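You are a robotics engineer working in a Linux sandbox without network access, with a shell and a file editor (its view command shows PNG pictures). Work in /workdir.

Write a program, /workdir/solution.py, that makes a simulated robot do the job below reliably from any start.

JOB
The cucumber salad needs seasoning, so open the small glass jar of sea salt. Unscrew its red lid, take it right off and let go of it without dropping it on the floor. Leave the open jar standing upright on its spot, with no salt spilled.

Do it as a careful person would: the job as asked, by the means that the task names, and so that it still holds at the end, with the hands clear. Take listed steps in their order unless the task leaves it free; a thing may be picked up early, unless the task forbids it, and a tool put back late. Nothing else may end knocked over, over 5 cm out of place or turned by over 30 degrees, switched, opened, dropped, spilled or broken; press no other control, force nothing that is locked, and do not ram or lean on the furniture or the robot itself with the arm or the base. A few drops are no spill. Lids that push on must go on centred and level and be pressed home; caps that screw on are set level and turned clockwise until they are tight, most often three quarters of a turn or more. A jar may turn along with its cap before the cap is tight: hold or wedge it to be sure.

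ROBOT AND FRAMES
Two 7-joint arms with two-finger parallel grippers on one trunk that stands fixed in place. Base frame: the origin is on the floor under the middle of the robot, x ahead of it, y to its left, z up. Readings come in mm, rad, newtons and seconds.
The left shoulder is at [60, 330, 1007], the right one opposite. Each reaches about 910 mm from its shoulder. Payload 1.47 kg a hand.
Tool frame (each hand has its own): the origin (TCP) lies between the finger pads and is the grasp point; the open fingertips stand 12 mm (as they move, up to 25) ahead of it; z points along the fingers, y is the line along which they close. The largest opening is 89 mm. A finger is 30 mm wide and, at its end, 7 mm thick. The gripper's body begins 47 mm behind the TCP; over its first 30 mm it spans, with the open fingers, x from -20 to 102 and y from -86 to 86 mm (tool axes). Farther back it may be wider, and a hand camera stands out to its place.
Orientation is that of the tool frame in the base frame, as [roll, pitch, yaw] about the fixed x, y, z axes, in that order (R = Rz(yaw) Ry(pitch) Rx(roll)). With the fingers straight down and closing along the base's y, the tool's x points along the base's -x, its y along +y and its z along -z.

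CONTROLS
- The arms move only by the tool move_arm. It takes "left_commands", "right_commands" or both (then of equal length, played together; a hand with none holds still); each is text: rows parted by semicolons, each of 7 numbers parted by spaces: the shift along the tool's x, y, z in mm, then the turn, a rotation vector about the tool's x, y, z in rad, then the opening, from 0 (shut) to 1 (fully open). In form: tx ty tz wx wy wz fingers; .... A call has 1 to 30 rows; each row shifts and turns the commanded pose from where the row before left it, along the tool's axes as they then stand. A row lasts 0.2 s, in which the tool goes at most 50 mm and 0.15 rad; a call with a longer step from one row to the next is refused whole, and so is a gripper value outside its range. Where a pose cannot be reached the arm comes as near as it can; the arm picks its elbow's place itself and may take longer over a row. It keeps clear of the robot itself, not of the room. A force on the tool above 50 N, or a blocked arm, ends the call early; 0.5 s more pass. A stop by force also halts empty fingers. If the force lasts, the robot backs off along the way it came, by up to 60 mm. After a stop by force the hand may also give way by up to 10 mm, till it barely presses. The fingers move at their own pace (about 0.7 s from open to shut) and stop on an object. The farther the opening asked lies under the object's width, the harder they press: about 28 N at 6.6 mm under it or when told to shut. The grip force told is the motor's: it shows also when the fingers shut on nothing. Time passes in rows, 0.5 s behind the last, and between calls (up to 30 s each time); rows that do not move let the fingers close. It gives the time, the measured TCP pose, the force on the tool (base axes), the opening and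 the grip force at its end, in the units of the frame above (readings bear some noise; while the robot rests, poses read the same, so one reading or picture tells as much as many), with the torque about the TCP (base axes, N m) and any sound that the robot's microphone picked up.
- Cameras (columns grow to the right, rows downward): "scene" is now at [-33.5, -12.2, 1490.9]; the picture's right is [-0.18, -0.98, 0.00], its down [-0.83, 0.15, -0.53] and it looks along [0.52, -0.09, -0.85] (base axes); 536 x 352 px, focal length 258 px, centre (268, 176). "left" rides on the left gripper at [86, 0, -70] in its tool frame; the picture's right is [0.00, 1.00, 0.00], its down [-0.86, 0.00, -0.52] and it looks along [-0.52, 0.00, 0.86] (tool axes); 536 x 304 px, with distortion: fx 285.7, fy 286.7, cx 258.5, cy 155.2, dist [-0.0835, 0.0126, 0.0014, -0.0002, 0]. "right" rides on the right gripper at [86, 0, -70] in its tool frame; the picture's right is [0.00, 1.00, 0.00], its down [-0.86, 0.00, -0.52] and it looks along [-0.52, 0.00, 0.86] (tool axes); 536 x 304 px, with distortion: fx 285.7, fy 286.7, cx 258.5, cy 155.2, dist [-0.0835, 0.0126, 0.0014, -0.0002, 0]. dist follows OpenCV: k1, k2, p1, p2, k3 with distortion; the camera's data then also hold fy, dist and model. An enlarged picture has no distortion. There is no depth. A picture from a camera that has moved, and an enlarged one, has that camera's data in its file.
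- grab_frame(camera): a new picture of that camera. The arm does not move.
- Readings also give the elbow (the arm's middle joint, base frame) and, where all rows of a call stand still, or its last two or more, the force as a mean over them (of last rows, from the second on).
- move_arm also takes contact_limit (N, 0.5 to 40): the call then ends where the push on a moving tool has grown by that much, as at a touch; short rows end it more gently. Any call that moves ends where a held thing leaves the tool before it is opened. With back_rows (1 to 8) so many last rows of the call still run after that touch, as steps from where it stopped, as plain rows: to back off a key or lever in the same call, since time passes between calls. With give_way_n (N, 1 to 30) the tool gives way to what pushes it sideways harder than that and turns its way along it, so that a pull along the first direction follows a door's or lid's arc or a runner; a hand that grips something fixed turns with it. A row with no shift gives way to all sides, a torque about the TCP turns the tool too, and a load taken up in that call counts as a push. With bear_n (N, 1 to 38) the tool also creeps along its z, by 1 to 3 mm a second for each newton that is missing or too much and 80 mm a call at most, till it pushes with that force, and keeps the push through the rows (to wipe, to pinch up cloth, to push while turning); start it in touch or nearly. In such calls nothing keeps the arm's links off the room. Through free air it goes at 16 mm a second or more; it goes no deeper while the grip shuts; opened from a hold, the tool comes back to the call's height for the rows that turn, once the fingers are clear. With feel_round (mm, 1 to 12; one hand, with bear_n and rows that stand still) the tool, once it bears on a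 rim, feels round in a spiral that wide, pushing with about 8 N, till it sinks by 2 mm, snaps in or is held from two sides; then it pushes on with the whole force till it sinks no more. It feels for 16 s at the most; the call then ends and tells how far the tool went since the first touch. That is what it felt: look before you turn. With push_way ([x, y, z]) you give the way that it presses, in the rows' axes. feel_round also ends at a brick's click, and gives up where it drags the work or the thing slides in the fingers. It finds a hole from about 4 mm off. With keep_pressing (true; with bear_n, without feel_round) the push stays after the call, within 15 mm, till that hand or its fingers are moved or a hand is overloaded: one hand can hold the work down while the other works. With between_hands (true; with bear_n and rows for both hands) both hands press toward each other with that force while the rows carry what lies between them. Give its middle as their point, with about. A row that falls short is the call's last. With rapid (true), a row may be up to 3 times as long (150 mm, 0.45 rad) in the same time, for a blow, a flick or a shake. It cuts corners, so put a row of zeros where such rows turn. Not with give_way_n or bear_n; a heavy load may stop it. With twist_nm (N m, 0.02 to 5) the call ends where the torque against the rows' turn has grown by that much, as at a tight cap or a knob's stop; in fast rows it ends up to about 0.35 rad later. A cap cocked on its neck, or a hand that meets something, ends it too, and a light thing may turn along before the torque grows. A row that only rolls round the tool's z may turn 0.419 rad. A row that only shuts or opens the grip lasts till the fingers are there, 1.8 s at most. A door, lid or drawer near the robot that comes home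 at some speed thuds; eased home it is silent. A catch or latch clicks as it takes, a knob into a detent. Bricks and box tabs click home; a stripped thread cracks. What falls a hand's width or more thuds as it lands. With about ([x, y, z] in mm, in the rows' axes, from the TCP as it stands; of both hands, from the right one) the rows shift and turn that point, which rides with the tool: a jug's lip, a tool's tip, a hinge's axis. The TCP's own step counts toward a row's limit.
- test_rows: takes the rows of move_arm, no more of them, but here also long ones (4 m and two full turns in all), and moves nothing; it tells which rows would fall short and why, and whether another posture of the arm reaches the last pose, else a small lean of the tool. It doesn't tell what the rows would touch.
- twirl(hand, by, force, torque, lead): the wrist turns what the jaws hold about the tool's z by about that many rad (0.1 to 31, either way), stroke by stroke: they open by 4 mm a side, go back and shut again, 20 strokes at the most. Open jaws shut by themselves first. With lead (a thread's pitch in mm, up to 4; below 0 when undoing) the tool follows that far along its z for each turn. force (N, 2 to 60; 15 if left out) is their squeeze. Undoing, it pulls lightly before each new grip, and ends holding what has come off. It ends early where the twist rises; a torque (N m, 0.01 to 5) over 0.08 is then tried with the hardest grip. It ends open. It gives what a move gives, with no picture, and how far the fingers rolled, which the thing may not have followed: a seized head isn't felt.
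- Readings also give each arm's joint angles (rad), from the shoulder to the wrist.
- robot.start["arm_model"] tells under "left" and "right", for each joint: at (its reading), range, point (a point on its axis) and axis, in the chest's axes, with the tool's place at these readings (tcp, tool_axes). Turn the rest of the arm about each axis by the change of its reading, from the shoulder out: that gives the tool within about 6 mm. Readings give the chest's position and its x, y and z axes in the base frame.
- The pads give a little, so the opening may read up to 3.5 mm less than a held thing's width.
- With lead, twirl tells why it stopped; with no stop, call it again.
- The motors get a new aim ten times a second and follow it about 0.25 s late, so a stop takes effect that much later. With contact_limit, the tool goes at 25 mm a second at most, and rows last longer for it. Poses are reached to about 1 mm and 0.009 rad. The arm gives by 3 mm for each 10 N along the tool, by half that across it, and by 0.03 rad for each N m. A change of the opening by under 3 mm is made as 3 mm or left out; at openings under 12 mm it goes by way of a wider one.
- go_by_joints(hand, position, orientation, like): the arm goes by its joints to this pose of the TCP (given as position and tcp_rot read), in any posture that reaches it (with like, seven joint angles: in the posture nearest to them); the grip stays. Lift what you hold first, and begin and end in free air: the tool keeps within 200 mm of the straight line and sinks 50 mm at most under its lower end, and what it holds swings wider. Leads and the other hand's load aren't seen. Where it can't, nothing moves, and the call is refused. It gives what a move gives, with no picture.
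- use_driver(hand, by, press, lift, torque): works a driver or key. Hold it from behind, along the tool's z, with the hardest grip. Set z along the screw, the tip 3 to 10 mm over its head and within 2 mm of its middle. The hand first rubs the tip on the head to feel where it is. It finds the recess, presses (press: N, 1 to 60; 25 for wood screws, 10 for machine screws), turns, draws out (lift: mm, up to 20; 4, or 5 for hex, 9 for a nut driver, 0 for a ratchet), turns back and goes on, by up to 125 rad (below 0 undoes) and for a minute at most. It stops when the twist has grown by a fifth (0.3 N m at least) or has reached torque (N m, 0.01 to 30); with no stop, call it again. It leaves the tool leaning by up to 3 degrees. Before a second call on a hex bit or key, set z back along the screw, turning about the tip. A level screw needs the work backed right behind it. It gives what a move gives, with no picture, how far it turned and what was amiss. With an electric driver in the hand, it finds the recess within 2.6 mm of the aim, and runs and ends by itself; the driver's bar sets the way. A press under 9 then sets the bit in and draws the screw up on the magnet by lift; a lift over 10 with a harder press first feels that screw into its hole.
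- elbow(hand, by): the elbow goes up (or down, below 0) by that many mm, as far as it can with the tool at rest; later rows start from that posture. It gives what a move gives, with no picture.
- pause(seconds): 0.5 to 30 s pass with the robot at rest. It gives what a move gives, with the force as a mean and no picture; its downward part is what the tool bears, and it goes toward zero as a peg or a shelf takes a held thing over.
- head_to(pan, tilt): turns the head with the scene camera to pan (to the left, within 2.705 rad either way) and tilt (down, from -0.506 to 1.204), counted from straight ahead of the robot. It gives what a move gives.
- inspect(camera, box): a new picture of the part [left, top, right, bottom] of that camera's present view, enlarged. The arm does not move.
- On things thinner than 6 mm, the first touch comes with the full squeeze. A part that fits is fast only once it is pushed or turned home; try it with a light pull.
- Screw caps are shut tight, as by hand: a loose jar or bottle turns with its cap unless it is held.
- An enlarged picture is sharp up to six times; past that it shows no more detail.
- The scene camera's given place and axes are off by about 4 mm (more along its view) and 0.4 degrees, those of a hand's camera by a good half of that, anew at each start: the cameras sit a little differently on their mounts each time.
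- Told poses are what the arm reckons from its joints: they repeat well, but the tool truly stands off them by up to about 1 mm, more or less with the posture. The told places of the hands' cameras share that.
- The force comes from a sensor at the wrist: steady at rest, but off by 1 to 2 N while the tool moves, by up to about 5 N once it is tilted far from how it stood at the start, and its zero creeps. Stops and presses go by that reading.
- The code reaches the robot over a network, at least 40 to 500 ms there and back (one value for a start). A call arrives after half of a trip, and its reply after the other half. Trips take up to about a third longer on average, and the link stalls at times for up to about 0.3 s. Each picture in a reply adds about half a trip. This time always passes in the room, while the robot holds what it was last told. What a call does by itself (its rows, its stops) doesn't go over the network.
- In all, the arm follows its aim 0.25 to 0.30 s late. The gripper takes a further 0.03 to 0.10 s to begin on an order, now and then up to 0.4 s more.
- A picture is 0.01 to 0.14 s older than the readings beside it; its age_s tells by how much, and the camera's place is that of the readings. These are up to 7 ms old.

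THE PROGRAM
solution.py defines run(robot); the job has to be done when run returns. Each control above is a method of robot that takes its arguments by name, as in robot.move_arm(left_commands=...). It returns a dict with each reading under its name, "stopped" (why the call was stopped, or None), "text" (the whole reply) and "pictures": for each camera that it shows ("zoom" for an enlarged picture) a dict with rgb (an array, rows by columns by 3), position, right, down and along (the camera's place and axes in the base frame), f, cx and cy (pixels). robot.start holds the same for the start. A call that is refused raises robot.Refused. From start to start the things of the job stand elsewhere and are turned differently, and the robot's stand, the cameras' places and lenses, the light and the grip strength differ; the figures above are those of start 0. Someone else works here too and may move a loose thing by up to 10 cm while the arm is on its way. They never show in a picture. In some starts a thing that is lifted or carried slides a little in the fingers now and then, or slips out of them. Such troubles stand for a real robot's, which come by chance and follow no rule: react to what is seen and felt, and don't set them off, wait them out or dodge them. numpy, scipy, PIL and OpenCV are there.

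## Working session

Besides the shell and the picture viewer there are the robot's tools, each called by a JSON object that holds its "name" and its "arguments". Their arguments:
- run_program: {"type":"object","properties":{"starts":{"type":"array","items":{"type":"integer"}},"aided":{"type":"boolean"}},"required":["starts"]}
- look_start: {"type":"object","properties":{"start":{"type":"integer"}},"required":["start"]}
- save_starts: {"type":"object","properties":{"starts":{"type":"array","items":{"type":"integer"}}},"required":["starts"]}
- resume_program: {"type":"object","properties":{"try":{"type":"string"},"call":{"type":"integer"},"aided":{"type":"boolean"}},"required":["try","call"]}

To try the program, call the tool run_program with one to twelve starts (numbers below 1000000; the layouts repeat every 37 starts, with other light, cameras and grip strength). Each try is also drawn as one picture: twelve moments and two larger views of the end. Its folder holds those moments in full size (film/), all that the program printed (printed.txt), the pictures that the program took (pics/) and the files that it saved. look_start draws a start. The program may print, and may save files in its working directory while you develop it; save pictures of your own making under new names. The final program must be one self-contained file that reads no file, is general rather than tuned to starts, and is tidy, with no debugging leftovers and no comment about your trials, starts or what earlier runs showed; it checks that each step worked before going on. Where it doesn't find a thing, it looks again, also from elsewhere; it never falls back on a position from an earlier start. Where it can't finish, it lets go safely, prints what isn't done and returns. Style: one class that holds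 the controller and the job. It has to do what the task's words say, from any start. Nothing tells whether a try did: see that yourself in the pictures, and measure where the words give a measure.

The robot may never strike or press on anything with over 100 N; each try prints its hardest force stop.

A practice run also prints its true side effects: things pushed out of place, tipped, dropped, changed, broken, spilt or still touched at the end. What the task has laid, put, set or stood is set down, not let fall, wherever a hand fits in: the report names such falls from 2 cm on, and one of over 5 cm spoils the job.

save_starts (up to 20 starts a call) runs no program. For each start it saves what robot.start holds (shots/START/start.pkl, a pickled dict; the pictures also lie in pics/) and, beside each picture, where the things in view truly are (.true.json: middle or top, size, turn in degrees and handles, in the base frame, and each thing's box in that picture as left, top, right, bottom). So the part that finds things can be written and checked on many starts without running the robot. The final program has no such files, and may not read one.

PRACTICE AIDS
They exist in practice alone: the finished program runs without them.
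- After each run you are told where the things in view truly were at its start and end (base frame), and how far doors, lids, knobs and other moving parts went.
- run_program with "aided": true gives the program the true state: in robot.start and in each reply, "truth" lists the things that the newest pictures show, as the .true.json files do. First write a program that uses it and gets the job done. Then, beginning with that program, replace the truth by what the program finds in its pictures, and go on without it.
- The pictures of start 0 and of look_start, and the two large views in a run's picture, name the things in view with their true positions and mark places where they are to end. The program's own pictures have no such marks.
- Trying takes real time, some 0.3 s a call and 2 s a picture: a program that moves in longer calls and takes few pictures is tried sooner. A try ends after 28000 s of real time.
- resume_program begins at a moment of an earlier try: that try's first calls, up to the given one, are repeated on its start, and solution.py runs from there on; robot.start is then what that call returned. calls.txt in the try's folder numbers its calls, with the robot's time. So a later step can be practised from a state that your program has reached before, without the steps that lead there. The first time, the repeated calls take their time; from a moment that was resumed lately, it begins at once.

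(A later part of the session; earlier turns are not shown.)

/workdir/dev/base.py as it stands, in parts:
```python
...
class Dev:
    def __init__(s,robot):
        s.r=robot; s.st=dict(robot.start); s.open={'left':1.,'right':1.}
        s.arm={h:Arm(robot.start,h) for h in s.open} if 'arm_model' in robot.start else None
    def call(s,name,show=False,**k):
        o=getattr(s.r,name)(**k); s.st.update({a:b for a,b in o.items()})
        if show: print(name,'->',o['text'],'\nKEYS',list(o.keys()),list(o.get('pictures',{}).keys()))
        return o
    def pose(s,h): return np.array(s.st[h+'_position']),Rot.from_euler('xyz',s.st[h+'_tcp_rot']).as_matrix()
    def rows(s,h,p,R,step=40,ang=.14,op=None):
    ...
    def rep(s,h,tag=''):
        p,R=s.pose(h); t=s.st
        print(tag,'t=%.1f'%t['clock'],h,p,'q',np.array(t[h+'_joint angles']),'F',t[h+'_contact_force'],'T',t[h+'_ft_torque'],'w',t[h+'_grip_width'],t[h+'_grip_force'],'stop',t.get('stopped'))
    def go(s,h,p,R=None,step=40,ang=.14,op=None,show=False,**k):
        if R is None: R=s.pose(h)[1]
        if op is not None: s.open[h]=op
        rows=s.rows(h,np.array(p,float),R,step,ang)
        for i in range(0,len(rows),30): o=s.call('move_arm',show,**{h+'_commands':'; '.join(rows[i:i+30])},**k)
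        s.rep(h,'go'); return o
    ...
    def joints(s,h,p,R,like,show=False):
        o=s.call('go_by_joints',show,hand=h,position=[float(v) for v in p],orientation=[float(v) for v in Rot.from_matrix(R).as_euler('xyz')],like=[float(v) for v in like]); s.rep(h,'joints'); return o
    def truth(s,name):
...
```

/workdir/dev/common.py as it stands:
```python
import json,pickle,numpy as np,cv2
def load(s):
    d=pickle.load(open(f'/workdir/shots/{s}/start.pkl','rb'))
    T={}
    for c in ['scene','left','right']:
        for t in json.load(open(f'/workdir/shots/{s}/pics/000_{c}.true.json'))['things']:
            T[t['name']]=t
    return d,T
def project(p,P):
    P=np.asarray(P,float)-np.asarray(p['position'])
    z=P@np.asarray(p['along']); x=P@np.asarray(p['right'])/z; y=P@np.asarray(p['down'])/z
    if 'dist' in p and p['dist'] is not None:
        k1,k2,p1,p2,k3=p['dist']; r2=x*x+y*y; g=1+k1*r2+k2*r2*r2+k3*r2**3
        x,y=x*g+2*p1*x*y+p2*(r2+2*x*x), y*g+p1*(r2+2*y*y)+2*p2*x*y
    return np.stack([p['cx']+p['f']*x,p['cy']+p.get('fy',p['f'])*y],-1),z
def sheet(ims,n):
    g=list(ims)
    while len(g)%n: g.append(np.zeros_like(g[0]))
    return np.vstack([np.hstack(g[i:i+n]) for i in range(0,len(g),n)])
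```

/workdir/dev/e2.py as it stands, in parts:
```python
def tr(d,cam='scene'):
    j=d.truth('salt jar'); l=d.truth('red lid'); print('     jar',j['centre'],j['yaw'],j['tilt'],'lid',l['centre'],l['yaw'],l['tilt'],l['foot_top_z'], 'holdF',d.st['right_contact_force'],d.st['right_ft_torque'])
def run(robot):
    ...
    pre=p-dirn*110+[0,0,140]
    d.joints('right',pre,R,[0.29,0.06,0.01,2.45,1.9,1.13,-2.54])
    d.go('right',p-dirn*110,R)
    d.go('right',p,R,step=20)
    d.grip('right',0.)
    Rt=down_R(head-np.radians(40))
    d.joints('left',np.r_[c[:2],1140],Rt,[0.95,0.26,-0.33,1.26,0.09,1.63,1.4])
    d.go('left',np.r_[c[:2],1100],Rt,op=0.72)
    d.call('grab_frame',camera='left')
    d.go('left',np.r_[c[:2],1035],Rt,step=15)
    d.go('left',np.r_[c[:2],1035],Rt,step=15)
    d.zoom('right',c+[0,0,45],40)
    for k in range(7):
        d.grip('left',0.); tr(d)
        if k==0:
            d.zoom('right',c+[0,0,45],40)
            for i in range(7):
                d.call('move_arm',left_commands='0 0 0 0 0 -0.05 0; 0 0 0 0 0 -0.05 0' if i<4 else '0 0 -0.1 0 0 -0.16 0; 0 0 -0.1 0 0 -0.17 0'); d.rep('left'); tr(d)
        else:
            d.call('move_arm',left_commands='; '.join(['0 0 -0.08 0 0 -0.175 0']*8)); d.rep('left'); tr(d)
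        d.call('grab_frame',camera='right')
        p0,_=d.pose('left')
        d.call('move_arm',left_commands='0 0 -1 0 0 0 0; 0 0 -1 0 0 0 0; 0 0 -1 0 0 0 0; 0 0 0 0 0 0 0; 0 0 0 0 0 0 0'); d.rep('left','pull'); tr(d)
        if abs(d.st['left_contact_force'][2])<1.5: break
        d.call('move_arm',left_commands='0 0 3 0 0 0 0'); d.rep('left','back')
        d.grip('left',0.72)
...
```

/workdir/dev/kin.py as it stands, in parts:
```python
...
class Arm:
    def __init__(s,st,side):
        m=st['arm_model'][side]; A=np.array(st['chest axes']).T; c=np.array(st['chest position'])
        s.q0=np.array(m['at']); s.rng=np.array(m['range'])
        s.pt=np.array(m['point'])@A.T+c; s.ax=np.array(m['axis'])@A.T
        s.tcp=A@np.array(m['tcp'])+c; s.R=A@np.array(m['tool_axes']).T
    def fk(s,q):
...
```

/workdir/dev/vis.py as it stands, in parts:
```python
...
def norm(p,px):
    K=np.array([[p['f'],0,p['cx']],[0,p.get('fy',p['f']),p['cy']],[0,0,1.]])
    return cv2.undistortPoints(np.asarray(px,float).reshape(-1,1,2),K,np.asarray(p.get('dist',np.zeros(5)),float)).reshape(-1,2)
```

View /workdir/dev/m.png

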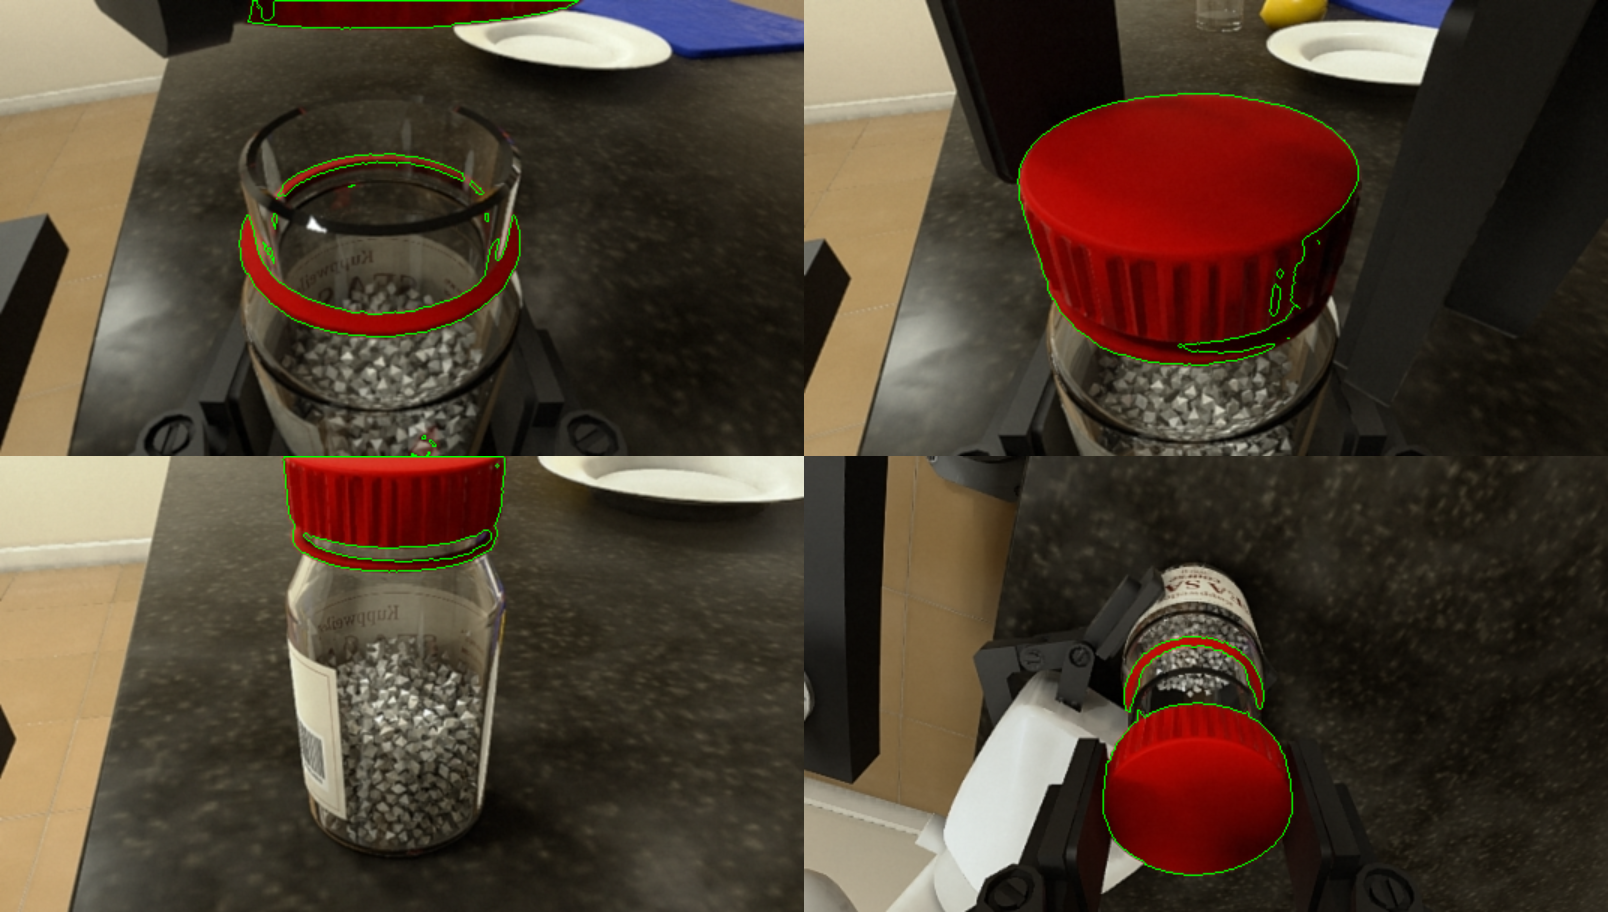

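```bash
cd /workdir; cat > dev/sol.py <<'E'
"""Open the jar of sea salt.

One hand holds the jar from the side while the other unscrews the red lid from above and lays it
on the worktop. A jar that the two hands cannot both reach is brought nearer and put back after.
Lengths are in mm, angles in rad and forces in N, all in the base frame.
"""
import cv2
import numpy as np
from scipy.optimize import least_squares
from scipy.spatial.transform import Rotation

HANDS = ("left", "right")
OTHER = {"left": "right", "right": "left"}
INWARD = {"left": -1.0, "right": 1.0}  # sense of a turn, seen from above, toward the other arm
UP = np.array([0.0, 0.0, 1.0])

# The jar. Its place is the middle of the shut lid's top.
JAR_WIDTH, JAR_HEIGHT = 58.0, 106.0
LID_WIDTH, LID_HEIGHT = 51.0, 15.0
THREAD_PITCH = 3.4
# Red outlines, as the heights of two circles as wide as the lid, counted from the lid's top.
SHUT_JAR = (0.0, -19.5)  # the lid and the ring under it
OPEN_JAR = (-18.0, -19.5)  # the ring, which stays on the neck
LOOSE_LID = (0.0, -LID_HEIGHT)

# The hand that holds the jar.
FULL_OPENING = 89.0
HOLD_TILT = np.radians(9)
HOLD_HEIGHT = 55.0
APPROACH = ((150, 200), (135, 90), (110, 0), (55, 0), (6, 0))  # TCP behind the jar, above the hold
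CARRY_HEIGHT = 15.0

# The hand that turns the lid.
GRIP_ABOVE_LID = 9.5  # TCP above the lid's top: the fingertips then end just short of the ring
HOVER_ABOVE_LID = 55.0
LID_OPENING = 68.0
HALF_STROKE = np.radians(35)  # a wider swing would take the fingers into the other hand's camera
DOWN_REACH = (300.0, 618.0)  # from the shoulder, with the fingers pointing down

# Arm postures. Both arms read the same angles in mirrored postures.
PARKED = (-0.8, -0.35, 0.0, 1.55, 0.0, 1.94)
SIDE_POSTURE = (0.0, 0.3, 0.0, 2.0, 1.8, 1.0, -2.4)
DOWN_POSTURE = (0.0, 0.1, 0.0, 1.5, 0.0, 1.5, 0.0)
EASY_JOINTS = ((-2.0, -1.2, -1.0, 0.75, -2.6, 0.35, -2.85), (2.0, 1.3, 1.0, 2.85, 2.6, 2.4, 2.85))

# The map of the worktop.
CELL = 10.0
GRID = np.stack(np.meshgrid(np.arange(100, 1200, CELL), np.arange(-800, 900, CELL), indexing="ij"), -1)


class JarOpener:
    """The controller and the job."""

    def __init__(self, robot):
        self.robot = robot
        self.state = dict(robot.start)
        self.opening = {hand: FULL_OPENING for hand in HANDS}
        self.parked = {hand: False for hand in HANDS}
        chest = np.array(self.state["chest position"])
        axes = np.array(self.state["chest axes"])
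        self.arms = {
            hand: {
                "at": np.array(arm["at"]),
                "points": chest + np.array(arm["point"]) @ axes,
                "axes": np.array(arm["axis"]) @ axes,
                "tcp": chest + np.array(arm["tcp"]) @ axes,
                "tool": (np.array(arm["tool_axes"]) @ axes).T,
            }
            for hand, arm in robot.start["arm_model"].items()
        }
        self.outline = SHUT_JAR
        self.jar = None  # where the jar stands now
        self.spot = None  # where it has to end
        self.room = None  # per map cell: distance to anything that is not bare worktop
        self.clearance = None  # per map cell: distance to the things on the worktop
        self.holder = self.turner = self.carrier = None
        self.heading = {}  # per hand: the way its fingers point when it holds the jar
        self.work_place = None  # None if the jar is opened on its spot
        self.lid_place = None
        self.undone = ["unscrew the lid", "lay the lid down", "leave the open jar on its spot"]

    # ------------------------------------------------------------------ geometry

    @staticmethod
    def along(angle):
        return np.array([np.cos(angle), np.sin(angle), 0.0])

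    @staticmethod
    def apart(a, b):
        """Level distance between points."""
        return np.linalg.norm(np.asarray(a)[..., :2] - np.asarray(b)[..., :2], axis=-1)

    def reach(self, hand, place):
        return self.apart(place, self.arms[hand]["points"][0])

    def bearing(self, hand, place):
        offset = place - self.arms[hand]["points"][0]
        return np.arctan2(offset[1], offset[0])

    def side_pose(self, place, heading, back, up):
        """A pose with the fingers pointing at a jar from the side and the camera on top."""
        ahead = self.along(heading)
        z = ahead * np.cos(HOLD_TILT) - UP * np.sin(HOLD_TILT)
        x = ahead * np.sin(HOLD_TILT) + UP * np.cos(HOLD_TILT)
        position = place - back * ahead + (HOLD_HEIGHT - JAR_HEIGHT + up) * UP
        return position, np.column_stack([x, np.cross(z, x), z])

    def down_axes(self, camera_side):
        x = self.along(camera_side)
        return np.column_stack([x, np.cross(-UP, x), -UP])

    def forward(self, hand, joints):
        """The tool's position and axes at these joint angles, and its Jacobian."""
        arm = self.arms[hand]
        turns = Rotation.from_rotvec(arm["axes"] * (joints - arm["at"])[:, None]).as_matrix()
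        turn, shift, points, axes = np.eye(3), np.zeros(3), [], []
        for point, axis, own_turn in zip(arm["points"], arm["axes"], turns):
            points.append(turn @ point + shift)
            axes.append(turn @ axis)
            shift = shift + turn @ (point - own_turn @ point)
            turn = turn @ own_turn
        tcp = turn @ arm["tcp"] + shift
        return tcp, turn @ arm["tool"], np.hstack([np.cross(axes, tcp - np.array(points)), axes]).T

    def posture(self, hand, position, axes):
        """Elbow-up joint angles for a pose, well inside the joints' ranges, or None."""
        pointing_down = axes[2, 2] < -0.9
        joints = np.array(DOWN_POSTURE if pointing_down else SIDE_POSTURE)
        wrist = self.bearing(hand, position - 250 * axes[:, 2])
        joints[0] = INWARD[hand] * wrist
        if pointing_down:
            joints[6] = INWARD[hand] * np.angle(complex(*axes[:2, 0]) * np.exp(-1j * wrist)) * -1
        weight = np.repeat([1 / 300, 1.0], 3)
        for _ in range(25):
            tcp, tool, jacobian = self.forward(hand, joints)
            error = weight * np.r_[position - tcp, Rotation.from_matrix(axes @ tool.T).as_rotvec()]
            if np.linalg.norm(error) < 0.003:
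                easy = np.all(joints > EASY_JOINTS[0]) and np.all(joints < EASY_JOINTS[1])
                return joints if easy else None
            jacobian *= weight[:, None]
            jacobian[:, 2] = 0.0
            change = jacobian.T @ np.linalg.solve(jacobian @ jacobian.T + 1e-3 * np.eye(6), error)
            joints = joints + change * min(1.0, 0.3 / np.abs(change).max())
        return None

    # ------------------------------------------------------------------ motion

    def call(self, name, **arguments):
        reply = getattr(self.robot, name)(**arguments)
        self.state.update(reply)
        return reply

    def position(self, hand):
        return np.array(self.state[hand + "_position"])

    def axes(self, hand):
        return Rotation.from_euler("xyz", self.state[hand + "_tcp_rot"]).as_matrix()

    def force(self, hand):
        return np.array(self.state[hand + "_contact_force"])

    def holds(self, hand, width):
        return self.opening[hand] == 0 and abs(self.state[hand + "_grip_width"] - width + 1) < 4

    def move(self, hand, position, axes=None, step=30.0, **limits):
        """Go straight to a pose, by so many mm a row. False if the move was stopped."""
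        start = self.axes(hand)
        shift = position - self.position(hand)
        turn = np.zeros(3) if axes is None else Rotation.from_matrix(start.T @ axes).as_rotvec()
        count = int(max(1, np.ceil(np.linalg.norm(shift) / step), np.ceil(np.linalg.norm(turn) / 0.14)))
        rows = []
        for row in range(count):
            now = start @ Rotation.from_rotvec(turn * row / count).as_matrix()
            values = (*now.T @ shift / count, *turn / count, self.opening[hand] / FULL_OPENING)
            rows.append(" ".join(f"{value:.4f}" for value in values))
        self.parked[hand] = False
        for first in range(0, count, 30):
            commands = {hand + "_commands": "; ".join(rows[first:first + 30])}
            if self.call("move_arm", **commands, **limits)["stopped"]:
                return False
        return True

    def shift(self, hand, by, **options):
        return self.move(hand, self.position(hand) + by, **options)

    def travel(self, hand, position, axes=None, **options):
        """A move through free air, which has to arrive."""
        if not self.move(hand, position, axes, **options):
            raise RuntimeError(f"the {hand} hand was stopped: {self.state['stopped']}")
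        if np.linalg.norm(self.position(hand) - position) > 8:
            raise RuntimeError(f"the {hand} hand fell short of its aim")

    def swing(self, hand, position, axes, joints=None):
        """A long move by the joints, high above the worktop."""
        joints = self.posture(hand, position, axes) if joints is None else joints
        if joints is None:
            raise RuntimeError(f"the {hand} arm has no posture for its aim")
        self.parked[hand] = False
        reply = self.call("go_by_joints", hand=hand, position=position.tolist(), like=joints.tolist(),
                          orientation=Rotation.from_matrix(axes).as_euler("xyz").tolist())
        if reply["stopped"]:
            raise RuntimeError(f"the {hand} arm was stopped: {reply['stopped']}")

    def park(self, hand):
        """Take a raised hand out to its side, clear of the work and of the head's view."""
        if not self.parked[hand]:
            joints = np.array([*PARKED, np.clip(self.state[hand + "_joint angles"][6], -2.7, 2.7)])
            self.swing(hand, *self.forward(hand, joints)[:2], joints)
            self.parked[hand] = True

    def set_grip(self, hand, opening):
        self.opening[hand] = opening
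        self.call("move_arm", **{hand + "_commands": f"0 0 0 0 0 0 {opening / FULL_OPENING:.4f}"})

    def touch_down(self, hand, depth):
        """Lower what a hand holds until it bears on something. False if it meets nothing."""
        return not self.shift(hand, -depth * UP, step=1.5, contact_limit=4)

    # ------------------------------------------------------------------ vision

    @staticmethod
    def lens(picture):
        matrix = np.array([[picture["f"], 0, picture["cx"]],
                           [0, picture.get("fy", picture["f"]), picture["cy"]], [0, 0, 1.0]])
        return matrix, np.array(picture.get("dist", np.zeros(5)), float)

    @staticmethod
    def camera_axes(picture):
        return np.array([picture["right"], picture["down"], picture["along"]], float)

    def project(self, picture, points):
        """Pixels at which points show."""
        local = (points.reshape(-1, 3) - picture["position"]) @ self.camera_axes(picture).T
        local[:, 2] = np.maximum(local[:, 2], 1.0)
        pixels = cv2.projectPoints(local, np.zeros(3), np.zeros(3), *self.lens(picture))[0]
        return pixels.reshape(*points.shape[:-1], 2) - 0.5

    @staticmethod
    def red_patches(picture):
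        """Masks of the deep red patches, largest first, each with the pieces that lie close to it."""
        rgb = picture["rgb"].astype(float)
        red, rest = rgb[..., 0], rgb[..., 1:].max(-1)
        mask = ((red - rest > 25) & (rest < 0.45 * red)).astype(np.uint8)
        _, labels, stats, _ = cv2.connectedComponentsWithStats(mask)
        areas = np.r_[0, stats[1:, cv2.CC_STAT_AREA]]
        patches = []
        while areas.max() >= 25 and len(patches) < 6:
            seed = np.argmax(areas)
            gap = cv2.distanceTransform((labels != seed).astype(np.uint8), cv2.DIST_L2, 3)
            pieces = np.unique(labels[gap < 0.2 * stats[seed, 2:4].max()])
            pieces = pieces[areas[pieces] > 0.08 * areas[seed]]
            patches.append(np.isin(labels, pieces))
            areas[pieces] = 0
        return patches

    def fit(self, picture, patch, outline):
        """Place an outline so that it wraps a patch. Gives its place and the share that fits."""
        angles = np.linspace(0, 2 * np.pi, 60, endpoint=False)
        ways = np.column_stack([np.cos(angles), np.sin(angles)])
        circles = np.vstack([np.column_stack([ways * LID_WIDTH / 2, np.full(len(ways), height)])
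                             for height in outline])
        pixels = cv2.convexHull(cv2.findNonZero(patch.astype(np.uint8))).reshape(-1, 2)
        rays = cv2.undistortPoints(pixels[:, None] + 0.5, *self.lens(picture)).reshape(-1, 2)
        extents = rays @ ways.T
        cut = np.any((pixels < 1) | (pixels > np.array(patch.shape[::-1]) - 2), axis=1)
        whole = ~cut[extents.argmax(0)]
        extent = extents.max(0) + 0.3 / picture["f"]
        camera, axes = np.array(picture["position"]), self.camera_axes(picture)
        depth = LID_WIDTH / (extent + np.roll(extent, len(ways) // 2)).max()
        guess = camera + depth * np.r_[(rays.min(0) + rays.max(0)) / 2, 1] @ axes - np.mean(outline) * UP
        if whole.mean() < 0.45:
            return guess, 0.0

        def misfit(place):
            local = (circles + place - camera) @ axes.T
            return depth * (((local[:, :2] / local[:, 2:]) @ ways.T).max(0) - extent)[whole]

        tolerance = 0.7 + depth / picture["f"]
        found = least_squares(misfit, guess, loss="cauchy", f_scale=tolerance / 2)
        return found.x, np.mean(np.abs(found.fun) < tolerance)

    def enlarge(self, camera, picture, patch):
        """A closer picture of a small patch, and the same patch in it."""
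        left, top, width, height = cv2.boundingRect(patch.astype(np.uint8))
        size = np.array(patch.shape[::-1])
        half = size * max(1 / 12, 0.8 * max(width, height) / size[1])
        middle = np.clip([left + width / 2, top + height / 2], half, size - half)
        box = [int(value) for value in (*(middle - half), *(middle + half))]
        closer = self.call("inspect", camera=camera, box=box)["pictures"]["zoom"]
        return closer, next(iter(self.red_patches(closer)), None)

    def look(self, camera, outline, near=None, within=(150.0, 25.0)):
        """Where one camera sees this outline: near a place (level, in height) or anywhere in reach."""
        def plausible(place, slack):
            if near is None:
                return min(self.reach(hand, place) for hand in HANDS) < 950 + slack and place[2] > 700 - slack
            return self.apart(place, near) < within[0] + slack and abs(place[2] - near[2]) < within[1] + slack

        picture = self.call("grab_frame", camera=camera)["pictures"][camera]
        for patch in self.red_patches(picture):
            place, share = self.fit(picture, patch, outline)
            small = max(cv2.boundingRect(patch.astype(np.uint8))[2:]) < 80
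            if small and plausible(place, 0.3 * np.linalg.norm(place - picture["position"])):
                closer, patch = self.enlarge(camera, picture, patch)
                if patch is None:
                    continue
                place, share = self.fit(closer, patch, outline)
            if share > 0.7 and plausible(place, 0.0):
                return place
        return None

    def turn_head(self, place):
        offset = place - self.robot.start["pictures"]["scene"]["position"]
        tilt = np.arctan2(-offset[2], np.hypot(*offset[:2]))
        self.call("head_to", pan=float(np.arctan2(offset[1], offset[0])), tilt=float(np.clip(tilt, 0.3, 1.15)))

    def find_jar(self):
        """Look for the jar with the head, then all round, then with the hands' cameras."""
        def sightings():
            yield self.look("scene", self.outline, self.jar, (400, 25))
            for hand in HANDS:
                self.park(hand)
            for pan in (0.0, 0.6, -0.6):
                self.call("head_to", pan=pan, tilt=0.8)
                yield self.look("scene", self.outline, self.jar, (400, 25))
            for hand in HANDS:
                for turn in (0.0, 0.6):
                    joints = np.array([turn, *PARKED[1:], -2.8])
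                    self.swing(hand, *self.forward(hand, joints)[:2], joints)
                    yield self.look(hand, self.outline, self.jar, (400, 25))
                self.park(hand)

        place = next((seen for seen in sightings() if seen is not None), None)
        if place is None:
            raise RuntimeError("the jar is not to be seen standing anywhere")
        self.jar = place

    def map_worktop(self):
        """Find the bare worktop round the jar, which looks like the patch that the jar stands on."""
        foot = self.jar - JAR_HEIGHT * UP
        picture = self.call("grab_frame", camera="scene")["pictures"]["scene"]
        pixels = self.project(picture, np.dstack([GRID, np.full(GRID.shape[:2], foot[2])])).astype(np.float32)
        colour = cv2.remap(cv2.GaussianBlur(picture["rgb"], (0, 0), 1.2), pixels, None, cv2.INTER_LINEAR,
                           borderValue=(255, 255, 255)).astype(float)
        camera = np.array(picture["position"])
        lid_shadow = camera + (self.jar - camera) * (foot[2] - camera[2]) / (self.jar[2] - camera[2])
        hidden = self.apart(GRID[:, :, None], np.linspace(foot, lid_shadow, 12)).min(-1) < JAR_WIDTH - 5
        worktop = np.median(colour[(self.apart(GRID, foot) < 160) & ~hidden], axis=0)
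        tint = np.ptp(colour - worktop, axis=-1)
        bare = hidden | ((np.abs(colour - worktop).mean(-1) < 20 + 0.9 * worktop.mean()) & (tint < 17))
        bare = cv2.morphologyEx(bare.astype(np.uint8), cv2.MORPH_OPEN, np.ones((3, 3)))
        labels = cv2.connectedComponents(bare, connectivity=4)[1]
        bare = (labels == self.on_map(labels, foot)).astype(np.uint8)
        extent = cv2.fillConvexPoly(np.zeros_like(bare), cv2.convexHull(cv2.findNonZero(bare)), 1)
        things = cv2.erode(extent, np.ones((5, 5))) > bare
        self.room = CELL * cv2.distanceTransform(np.pad(bare, 1), cv2.DIST_L2, 5)[1:-1, 1:-1]
        self.clearance = CELL * np.minimum(cv2.distanceTransform((~things).astype(np.uint8), cv2.DIST_L2, 5), 99)

    @staticmethod
    def on_map(layer, places):
        cells = np.rint((np.asarray(places)[..., :2] - GRID[0, 0]) / CELL).astype(int)
        cells = np.clip(cells, 0, np.array(layer.shape) - 1)
        return layer[cells[..., 0], cells[..., 1]]

    # ------------------------------------------------------------------ planning

    def footprint(self, route, heading):
        """Discs (middles, radii) that cover a hand which takes the jar and carries it along a route."""
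        backs = np.array([0, 80, 130, 180, 230, 280, 330])
        middles = route[:, None] - backs[:, None] * self.along(heading)
        return middles.reshape(-1, 3), np.tile(np.where(backs > 0, 90.0, 55.0), len(route))

    def pick_heading(self, hand, route, for_turning):
        """A way for a hand to point along a whole route, within reach and clear of other things."""
        if self.reach(hand, route).max() > 900:
            return None
        lean = np.interp(self.reach(hand, route[0]), (450, 600, 750, 890), (48, 40, 35, 20))
        for change in (0, -5, 5, -10, 10, -15, 15, -20, 20):
            heading = self.bearing(hand, route[0]) + INWARD[hand] * np.radians(lean + change)
            middles, radii = self.footprint(route, heading)
            if np.any(self.on_map(self.clearance, middles) < radii + 15):
                continue
            if for_turning and abs(heading - self.bearing(OTHER[hand], route[-1])) > np.radians(145):
                continue
            poses = (self.side_pose(place, heading, *stage)
                     for stage in APPROACH[::-2] for place in (route[0], route[-1]))
            if all(self.posture(hand, *pose) is not None for pose in poses):
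                return heading
        return None

    def pick_lid_place(self, hand, place, heading, footprints):
        """The nearest bare spot for the lid, beyond the jar and off the other hand's ways."""
        cells = GRID[(self.room > 80) & (self.clearance > 110)]
        cells = cells[(self.apart(cells, place) < 280) & ((cells - place[:2]) @ self.along(heading)[:2] > 0)]
        cells = cells[(self.reach(hand, cells) > DOWN_REACH[0]) & (self.reach(hand, cells) < DOWN_REACH[1])]
        for middles, radii in footprints:
            cells = cells[np.all(self.apart(cells[:, None], middles) > radii + 80, axis=1)]
        if not len(cells):
            return None
        cost = self.apart(cells, place) - 0.5 * np.minimum(self.on_map(self.room, cells), 150)
        return np.r_[cells[np.argmin(cost)], place[2] - JAR_HEIGHT + LID_HEIGHT]

    def plan(self):
        """Share out the work: on the jar's spot if possible, else at the nearest place that suits."""
        cells = GRID[::2, ::2][self.room[::2, ::2] > 100]
        cells = cells[(self.apart(cells, self.jar) > 30) & (self.apart(cells, self.jar) < 400)]
        places = [np.r_[cell, self.jar[2]] for cell in cells[np.argsort(self.apart(cells, self.jar))]]
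        options = [(None, False)] + [(place, handover) for handover in (False, True) for place in places]
        for work_place, handover in options:
            place = self.jar if work_place is None else work_place
            margin = 0 if work_place is None else 25
            route = np.linspace(self.jar, place, 8)
            for turner in sorted(HANDS, key=lambda hand: self.reach(hand, place)):
                holder = OTHER[turner]
                if not DOWN_REACH[0] + margin < self.reach(turner, place) < DOWN_REACH[1] - margin:
                    continue
                routes = {holder: route[-1:], turner: route} if handover else {holder: route}
                headings = {hand: self.pick_heading(hand, way, hand == holder) for hand, way in routes.items()}
                if None in headings.values():
                    continue
                footprints = [self.footprint(way, headings[hand]) for hand, way in routes.items()]
                lid_place = self.pick_lid_place(turner, place, headings[holder], footprints)
                if lid_place is not None:
                    self.holder, self.turner, self.carrier = holder, turner, turner if handover else holder
                    self.heading, self.work_place, self.lid_place = headings, work_place, lid_place
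                    return
        raise RuntimeError("there is no free place where both hands reach the jar")

    # ------------------------------------------------------------------ the jar

    def grasp_jar(self, hand, stages):
        """Close in on the jar, looking at every stage, and grip it. False if it is not where it was."""
        for back, up in stages:
            pose = self.side_pose(self.jar, self.heading[hand], back, up)
            if (back, up) == APPROACH[0]:
                self.swing(hand, *pose)
            elif not self.move(hand, *pose, step=20, **({} if up else {"contact_limit": 8})):
                return False
            seen = self.look(hand, self.outline, self.jar, (25, 25) if up else (12, 8))
            if seen is None:
                return False
            self.jar = seen
        if not self.move(hand, *self.side_pose(self.jar, self.heading[hand], *APPROACH[-1]), contact_limit=8):
            return False
        self.set_grip(hand, 0.0)
        seen = self.look(hand, self.outline, self.jar, (12, 8))
        if seen is None or not self.holds(hand, JAR_WIDTH):
            return False
        self.jar = seen
        return True

    def withdraw(self, hand):
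        """Open a hand that points at the jar, draw it back and raise it."""
        if self.opening[hand] < FULL_OPENING:
            self.set_grip(hand, FULL_OPENING)
        ahead = self.along(self.heading[hand])
        place = self.position(hand)
        back = (self.jar - place) @ ahead
        height = self.side_pose(self.jar, 0.0, *APPROACH[0])[0][2]
        if back < 60:
            self.travel(hand, place - (70 - back) * ahead + 10 * UP, step=15)
        if place[2] < height - 10:
            self.travel(hand, place - max(APPROACH[0][0] - back, 0) * ahead + (height - place[2]) * UP)

    def take_jar(self, hand=None, stages=APPROACH):
        """Get hold of the jar wherever it now stands. With no hand named, plan for that place first."""
        for _ in range(5):
            if hand is None:
                self.plan()
            taker = hand or self.carrier
            self.park(OTHER[taker])
            if self.grasp_jar(taker, stages):
                return
            self.withdraw(taker)
            seen = self.look(taker, self.outline, self.jar)
            if seen is None:
                self.find_jar()
            else:
                self.jar = seen
            stages = APPROACH
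        raise RuntimeError("the jar could not be gripped")

    def carry_jar(self, hand, place):
        """Carry the gripped jar to a place, stand it there and open the fingers round it."""
        for _ in range(5):
            offset = self.jar - self.position(hand)
            goal = np.r_[(place - offset)[:2], self.position(hand)[2] + CARRY_HEIGHT]
            if self.shift(hand, CARRY_HEIGHT * UP, step=5):
                self.move(hand, goal, step=12)
            if self.holds(hand, JAR_WIDTH):
                self.touch_down(hand, CARRY_HEIGHT + 6)
            self.set_grip(hand, FULL_OPENING)
            self.jar = np.r_[(self.position(hand) + offset)[:2], self.jar[2]]
            seen = self.look(hand, self.outline, self.jar, (12, 8))
            if seen is not None:
                self.jar = seen
                if self.apart(seen, place) < 12:
                    return
            self.take_jar(hand, APPROACH[-1:])
        raise RuntimeError("the jar could not be carried to its place")

    def hand_over(self, giver, taker):
        """Pass the standing jar from the fingers of one hand into the grip of a hand."""
        if giver == taker:
            self.take_jar(taker, APPROACH[-1:])
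        else:
            self.withdraw(giver)
            self.take_jar(taker)

    # ------------------------------------------------------------------ the lid

    def stroke_ends(self):
        """Where the turning hand's camera points at the start and the end of a stroke."""
        heading = self.heading[self.holder]
        bearing = self.bearing(self.turner, self.jar)
        limit = EASY_JOINTS[1][6] - 0.05
        return np.clip([heading - HALF_STROKE, heading + HALF_STROKE], bearing - limit, bearing + limit)

    def reach_lid(self):
        """Bring the turning hand over the lid on the jar, and give the lid's place."""
        hand, axes = self.turner, self.down_axes(self.stroke_ends()[0])
        if self.parked[hand]:
            inward = max(self.reach(hand, self.jar) - 500, 0) * self.along(self.bearing(hand, self.jar))
            self.swing(hand, self.jar - inward + 150 * UP, axes)
        self.opening[hand] = LID_OPENING
        self.travel(hand, self.jar + HOVER_ABOVE_LID * UP, axes)
        views = [self.look(camera, SHUT_JAR, self.jar, (12, 12)) for camera in HANDS]
        views = [view for view in views if view is not None]
        if not views:
            raise RuntimeError("the lid is not to be seen on the jar")
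        return np.mean(views, axis=0)

    def ease(self, hand, free_force):
        """Give way to the sideways force on the gripped lid, so that the hand is on its axis."""
        push = (self.force(hand) - free_force) * (1, 1, 0)
        if np.linalg.norm(push) > 3:
            self.shift(hand, np.clip(0.25 * push, -3, 3))

    def unscrew_lid(self):
        """Turn the lid stroke by stroke until a light pull takes it off the neck."""
        hand = self.turner
        start, end = self.stroke_ends()
        rise = THREAD_PITCH * (end - start) / (2 * np.pi) * UP
        grip = self.reach_lid() + GRIP_ABOVE_LID * UP
        self.travel(hand, grip, self.down_axes(start), step=8, contact_limit=6)
        for _ in range(14):
            free_force = self.force(hand)
            self.set_grip(hand, 0.0)
            if not (self.holds(hand, LID_WIDTH) and self.holds(self.holder, JAR_WIDTH)):
                raise RuntimeError("the fingers do not have the lid and the jar")
            self.ease(hand, free_force)
            turned = Rotation.from_rotvec((end - start) * UP).as_matrix() @ self.axes(hand)
            if not self.shift(hand, rise, axes=turned):
                raise RuntimeError(f"turning the lid was stopped: {self.state['stopped']}")
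            self.ease(hand, free_force)
            grip = np.r_[self.position(hand)[:2], (grip + rise)[2]]
            if self.shift(hand, 12 * UP, step=1, contact_limit=4):
                return
            self.move(hand, grip, step=3)
            self.set_grip(hand, LID_OPENING - 4)
            self.travel(hand, grip, self.down_axes(start))
        raise RuntimeError("the lid does not come off")

    def lay_lid_down(self):
        """Take the lid aside, set it on the worktop and let go."""
        hand = self.turner
        grip = self.lid_place + GRIP_ABOVE_LID * UP
        height = self.jar[2] + GRIP_ABOVE_LID + 28
        way = [np.r_[self.position(hand)[:2], height], np.r_[grip[:2], height], grip + 12 * UP]
        axes = [None, self.down_axes(self.heading[self.holder]), None]
        for point, turned in zip(way, axes):
            self.travel(hand, point, turned, step=20)
        if not self.touch_down(hand, 22):
            raise RuntimeError("the lid met no worktop")
        self.set_grip(hand, LID_OPENING)
        self.travel(hand, np.r_[grip[:2], height])
        if self.look(hand, LOOSE_LID, self.lid_place, (40, 12)) is None:
            raise RuntimeError("the lid is not to be seen on the worktop")
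        inward = max(self.reach(hand, grip) - 500, 0) * self.along(self.bearing(hand, grip))
        self.travel(hand, np.r_[(grip - inward)[:2], self.jar[2] + 150])
        self.park(hand)

    # ------------------------------------------------------------------ the job

    def open_jar(self):
        for hand in HANDS:
            self.park(hand)
        self.find_jar()
        self.turn_head(self.jar - JAR_HEIGHT * UP)
        self.map_worktop()
        self.take_jar()
        self.spot = self.jar
        if self.work_place is not None:
            self.carry_jar(self.carrier, self.work_place)
            self.hand_over(self.carrier, self.holder)

        self.unscrew_lid()
        self.undone.pop(0)
        self.lay_lid_down()
        self.outline = OPEN_JAR
        self.undone.pop(0)

        if self.work_place is not None:
            if self.carrier != self.holder:
                self.hand_over(self.holder, self.carrier)
            self.carry_jar(self.carrier, self.spot)
        self.withdraw(self.carrier)
        if self.look(self.carrier, OPEN_JAR, self.spot, (20, 10)) is None:
            raise RuntimeError("the open jar is not to be seen standing on its spot")
        self.undone.pop(0)

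    def run(self):
        try:
            self.open_jar()
        except (RuntimeError, self.robot.Refused) as trouble:
            print(f"Stopped, as {trouble}. Not done: {', '.join(self.undone)}.")
        else:
            print("The jar stands open on its spot and its lid lies on the worktop.")


def run(robot):
    JarOpener(robot).run()
E
cat > dev/spy.py <<'E'

# ---- practice logging
np.set_printoptions(precision=1,suppress=True,linewidth=250)
class Spy:
    def __init__(s,r): s.r=r; s.start=r.start; s.Refused=r.Refused; s.n=0; s.T={}; s.upd(r.start)
    def upd(s,o):
        for t in o.get('truth',[]) or []: s.T[t['name']]=t
    def tr(s):
        return ' '.join('%s %s y%d t%d'%(n[:3],np.array(s.T[n]['centre']),s.T[n]['yaw'],s.T[n]['tilt']) for n in('salt jar','red lid') if n in s.T)
    def __getattr__(s,name):
        def f(**k):
            s.n+=1
            try: o=getattr(s.r,name)(**k)
            except s.r.Refused as e: print(s.n,name,'REFUSED',e); raise
            s.upd(o)
            if name in('move_arm','go_by_joints'):
                h=k.get('hand') or ('left' if 'left_commands' in k else 'right')
                rows=k.get(h+'_commands','').count(';')+1
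                extra=[l for l in o['text'].split('\n') if not l.startswith(('left_','right_','chest','head','clock','left joints','right joints'))]
                print(s.n,'t%.0f'%o['clock'],name[:4],h[0],'n%d'%rows,'cl' if 'contact_limit' in k else '',np.array(o[h+'_position']),'q',' '.join('%.2f'%v for v in o[h+'_joint angles']),'F',np.array(o[h+'_contact_force']),'Tz %.2f'%o[h+'_ft_torque'][2],'w',o[h+'_grip_width'],o[h+'_grip_force'],'|',s.tr(),'| STOP %s'%o['stopped'] if o['stopped'] else '',extra or '')
            return o
        return f
_look=JarOpener.look; _plan=JarOpener.plan; _fit=JarOpener.fit; _map=JarOpener.map_worktop
def look(self,camera,outline,*a,**k):
    self._fits=[]; r=_look(self,camera,outline,*a,**k); T=self.robot.T; e=''
    nm='red lid' if outline==LOOSE_LID else 'salt jar'
    if r is not None and nm in T: e='err %s'%(r-np.array(T[nm]['centre'])-[0,0,7.4 if nm=='red lid' else 54.8])
    print('   ',self.robot.n,'LOOK',camera,outline,r,e,' '.join(self._fits)); return r
def fit(self,*a):
    r=_fit(self,*a); self._fits.append('%s:%.2f'%(r[0].round(),r[1])); return r
def plan(self):
    import time; t=time.process_time(); _plan(self)
    print('    PLAN holder',self.holder,'carrier',self.carrier,{h:round(np.degrees(v)) for h,v in self.heading.items()},'work',self.work_place,'lid',self.lid_place,'%.1fs'%(time.process_time()-t))
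def map_worktop(self):
    _map(self); im=np.dstack([np.clip(self.room,0,200),(self.room>80)*120,(self.clearance==0)*255]).astype('u1')[::-1,::-1]
    cv2.imwrite('map.png',cv2.resize(im,None,fx=3,fy=3,interpolation=0)); np.savez('map.npz',room=self.room,clearance=self.clearance,jar=self.jar)
JarOpener.look=look; JarOpener.plan=plan; JarOpener.fit=fit; JarOpener.map_worktop=map_worktop
def run(robot): JarOpener(Spy(robot)).run()
E
cd dev; python3 - <<'E'
from common import *
import sol,time
from sol import *
np.set_printoptions(precision=2,suppress=True,linewidth=220)
class R: Refused=Exception
for s in range(37):
    d,T=load(s); r=R(); r.start=d; j=JarOpener(r); c=np.array(T['salt jar']['centre'])+[0,0,55]
    out=[]
    for cam in ['scene','left','right']:
        p=d['pictures'][cam]
        for patch in j.red_patches(p):
            pl,sh=j.fit(p,patch,SHUT_JAR); out.append('%s %s %.2f'%(cam[0],(pl-c).round(),sh))
    print(s,' | '.join(out))
for h in HANDS:
    for cam in (0.5,-0.5,2,-2):
        print(h,cam,j.posture(h,np.array([500,0,1100.]),j.down_axes(cam)))
E
```

```text
0 s [-24.  10.  25.] 1.00 | l [2. 5. 9.] 1.00 | r [-5. -3. 15.] 1.00
1 s [-52.  20.  44.] 1.00 | l [ 128. -109. -102.] 0.38 | r [ 79.  74. -62.] 0.38
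2 s [-73.   9.  63.] 1.00 | l [ 446. -164. -319.] 0.33 | r [-16.  -2.   9.] 1.00
3 s [-86.  -2.  55.] 1.00 | s [-376.  407.  215.] 0.45 | r [ 15.   7. -26.] 0.00
4 s [-17.  -7.   9.] 0.88
5 s [-43.   4.  56.] 1.00 | l [-6.  6.  9.] 1.00 | r [-2. -0.  1.] 0.97
6 s [-56. -38.  56.] 1.00 | s [-249.  998. -113.] 0.65 | s [-319.  889.  -92.] 0.65 | l [-9.  1. 10.] 0.98
7 s [-56.  12.  50.] 1.00 | l [ 634. -297. -417.] 0.23 | r [-16.  -5.  16.] 1.00
8 s [-40.  11.  34.] 1.00 | l [-7.  7.  7.] 1.00
9 s [ 4. -5. 15.] 0.97 | l [ 274.   -0. -185.] 0.00 | r [ 584.  225. -364.] 0.89
10 s [-33.  14.  44.] 1.00 | l [-7.  5.  9.] 1.00 | r [-12.  -5.  10.] 1.00
11 s [-48.   6.  50.] 1.00 | l [-7.  3. 10.] 1.00 | r [-1. -0. -1.] 1.00
12 s [-118.  -13.   77.] 1.00 | l [ 153.  -29. -112.] 0.00
13 s [-51.  24.  52.] 1.00 | l [ 4. -8. -1.] 0.68 | r [-3. -3. 12.] 1.00
14 s [-68.  -8.  52.] 1.00 | l [ 191.  -50. -136.] 0.00
15 s [-42.   7.  46.] 1.00 | l [-6.  6. 10.] 1.00 | r [-3. -3.  9.] 1.00
16 s [-40. -21.  37.] 1.00 | l [-9.  9. 14.] 1.00 | r [ 194.  156. -129.] 0.30
17 s [-49.   0.  47.] 1.00 | r [ 202.   95. -195.] 0.33
18 s [-62.   0.  48.] 1.00 | l [-19.   7.  20.] 1.00 | r [ 51.  17. -32.] 0.48
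19 s [-82. -13.  66.] 1.00 | l [-20.   4.  13.] 1.00 | r [ 48.  14. -33.] 0.60
20 s [-40.  -4.  38.] 1.00 | s [-141.  367.  227.] 0.42 | l [-9.  4. 16.] 1.00 | r [-1. -5.  9.] 0.98
21 s [-37.  15.  40.] 1.00 | l [-6.  6.  6.] 1.00 | r [-12.   2.  11.] 1.00
22 s [-39.   1.  47.] 1.00 | l [-4.  6. 14.] 1.00 | r [-0. -2.  4.] 1.00
23 s [-59.  11.  56.] 1.00 | l [-6.  4. 12.] 1.00 | r [-2. -7. 14.] 1.00
24 s [-31. -10.  42.] 1.00 | l [-7.  2. 12.] 1.00 | r [-6. -1.  9.] 1.00
25 s [-24.   2.  37.] 1.00 | s [196. 653.  76.] 0.32 | l [-3.  1.  3.] 1.00 | r [ 0. -2.  3.] 1.00
26 s [-39.  -1.  47.] 1.00 | l [-8.  5. 17.] 1.00 | r [-6.  1.  5.] 1.00
27 s [-47.   9.  45.] 1.00 | l [-5.  5. 13.] 1.00 | r [-10.  -4.  10.] 1.00
28 s [-48.  14.  42.] 1.00 | s [-46. 515. 189.] 0.42 | s [ 59. 800.  33.] 0.33 | l [-9.  6. 10.] 1.00 | r [-16.  -6.  17.] 1.00
29 s [-53.  20.  40.] 1.00 | s [309. 836.  -9.] 0.77
30 s [-45.  -6.  42.] 1.00 | l [-6.  4. 10.] 1.00 | r [-0. -2.  1.] 1.00
31 s [-33.  -7.  34.] 1.00 | l [-11.   6.  14.] 1.00 | r [ 8.  6. -9.] 0.67
32 s [-47.   6.  40.] 1.00 | r [-15.  -2.  18.] 1.00
33 s [-55.  22.  45.] 1.00 | l [  9. -13. -10.] 0.63 | r [-14.  -5.  12.] 1.00
34 s [-41.  13.  53.] 1.00 | l [-1.  4. 11.] 1.00 | r [ 26.  42. -65.] 0.00
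35 s [-43. -15.  46.] 1.00 | l [-7.  2. 17.] 1.00 | r [-4. -4.  5.] 1.00
36 s [-34.  -4.  39.] 1.00 | l [-6.  6. 13.] 1.00 | r [ 4. -1. -2.] 1.00
left 0.5 [ 0.64  0.28  0.    1.31 -0.    1.56  1.14]
left -0.5 [ 0.64  0.28  0.    1.31 -0.    1.56  0.14]
left 2 [ 0.64  0.28  0.    1.31 -0.    1.56  2.64]
left -2 [ 0.64  0.28  0.    1.31 -0.    1.56 -1.36]
right 0.5 [ 0.64  0.28  0.    1.31 -0.    1.56  0.14]
right -0.5 [ 0.64  0.28  0.    1.31 -0.    1.56  1.14]
right 2 [ 0.64  0.28  0.    1.31 -0.    1.56 -1.36]
right -2 [ 0.64  0.28  0.    1.31 -0.    1.56  2.64]
```

```bash
cd /workdir/dev; python3 - <<'E'
from common import *
import sol,time
from sol import *
np.set_printoptions(precision=2,suppress=True,linewidth=220)
class R: Refused=Exception
D=[load(s) for s in range(37)]
for frac in (0.3,0.4,0.5,0.6):
    E={'scene':[],'hand':[]}
    for d,T in D:
        r=R(); r.start=d; j=JarOpener(r); c=np.array(T['salt jar']['centre'])+[0,0,55]
        for cam in ['scene','left','right']:
            p=d['pictures'][cam]; rgb=p['rgb'].astype('f4'); red=rgb[...,0]-rgb[...,1:].max(-1)
            pk=cv2.dilate(red,np.ones((5,5)))
            for patch in j.red_patches(p)[:3]:
                patch=patch&(red>frac*pk)
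                if patch.sum()<10: continue
                pl,sh=j.fit(p,patch,SHUT_JAR)
                dist=np.linalg.norm(c-p['position'])
                if sh>.95 and np.linalg.norm(pl-c)<.25*dist:
                    v=(c-p['position'])/dist; e=(pl-c)@v
                    E['scene' if cam=='scene' else 'hand'].append((e,-e/dist*51/dist*p['f'],np.linalg.norm(pl-c-e*v)))
    for k,v in E.items(): print(frac,k,len(v),'range err, px fat, lateral',np.mean(v,0),np.std(v,0))
E
```

```text
0.3 scene 36 range err, px fat, lateral [-44.5    0.94   4.9 ] [18.6   0.3   3.09]
0.3 hand 45 range err, px fat, lateral [-9.44  0.89  3.06] [4.94 0.4  1.79]
0.4 scene 36 range err, px fat, lateral [-20.71   0.45   4.83] [19.94  0.32  3.03]
0.4 hand 44 range err, px fat, lateral [-4.9   0.46  3.  ] [3.28 0.31 1.7 ]
0.5 scene 36 range err, px fat, lateral [ 6.59 -0.11  4.78] [18.06  0.28  3.22]
0.5 hand 44 range err, px fat, lateral [ 0.61 -0.05  2.96] [2.91 0.3  1.62]
0.6 scene 36 range err, px fat, lateral [40.04 -0.79  5.03] [28.14  0.36  3.21]
0.6 hand 44 range err, px fat, lateral [ 7.79 -0.72  2.97] [4.08 0.31 1.59]
```

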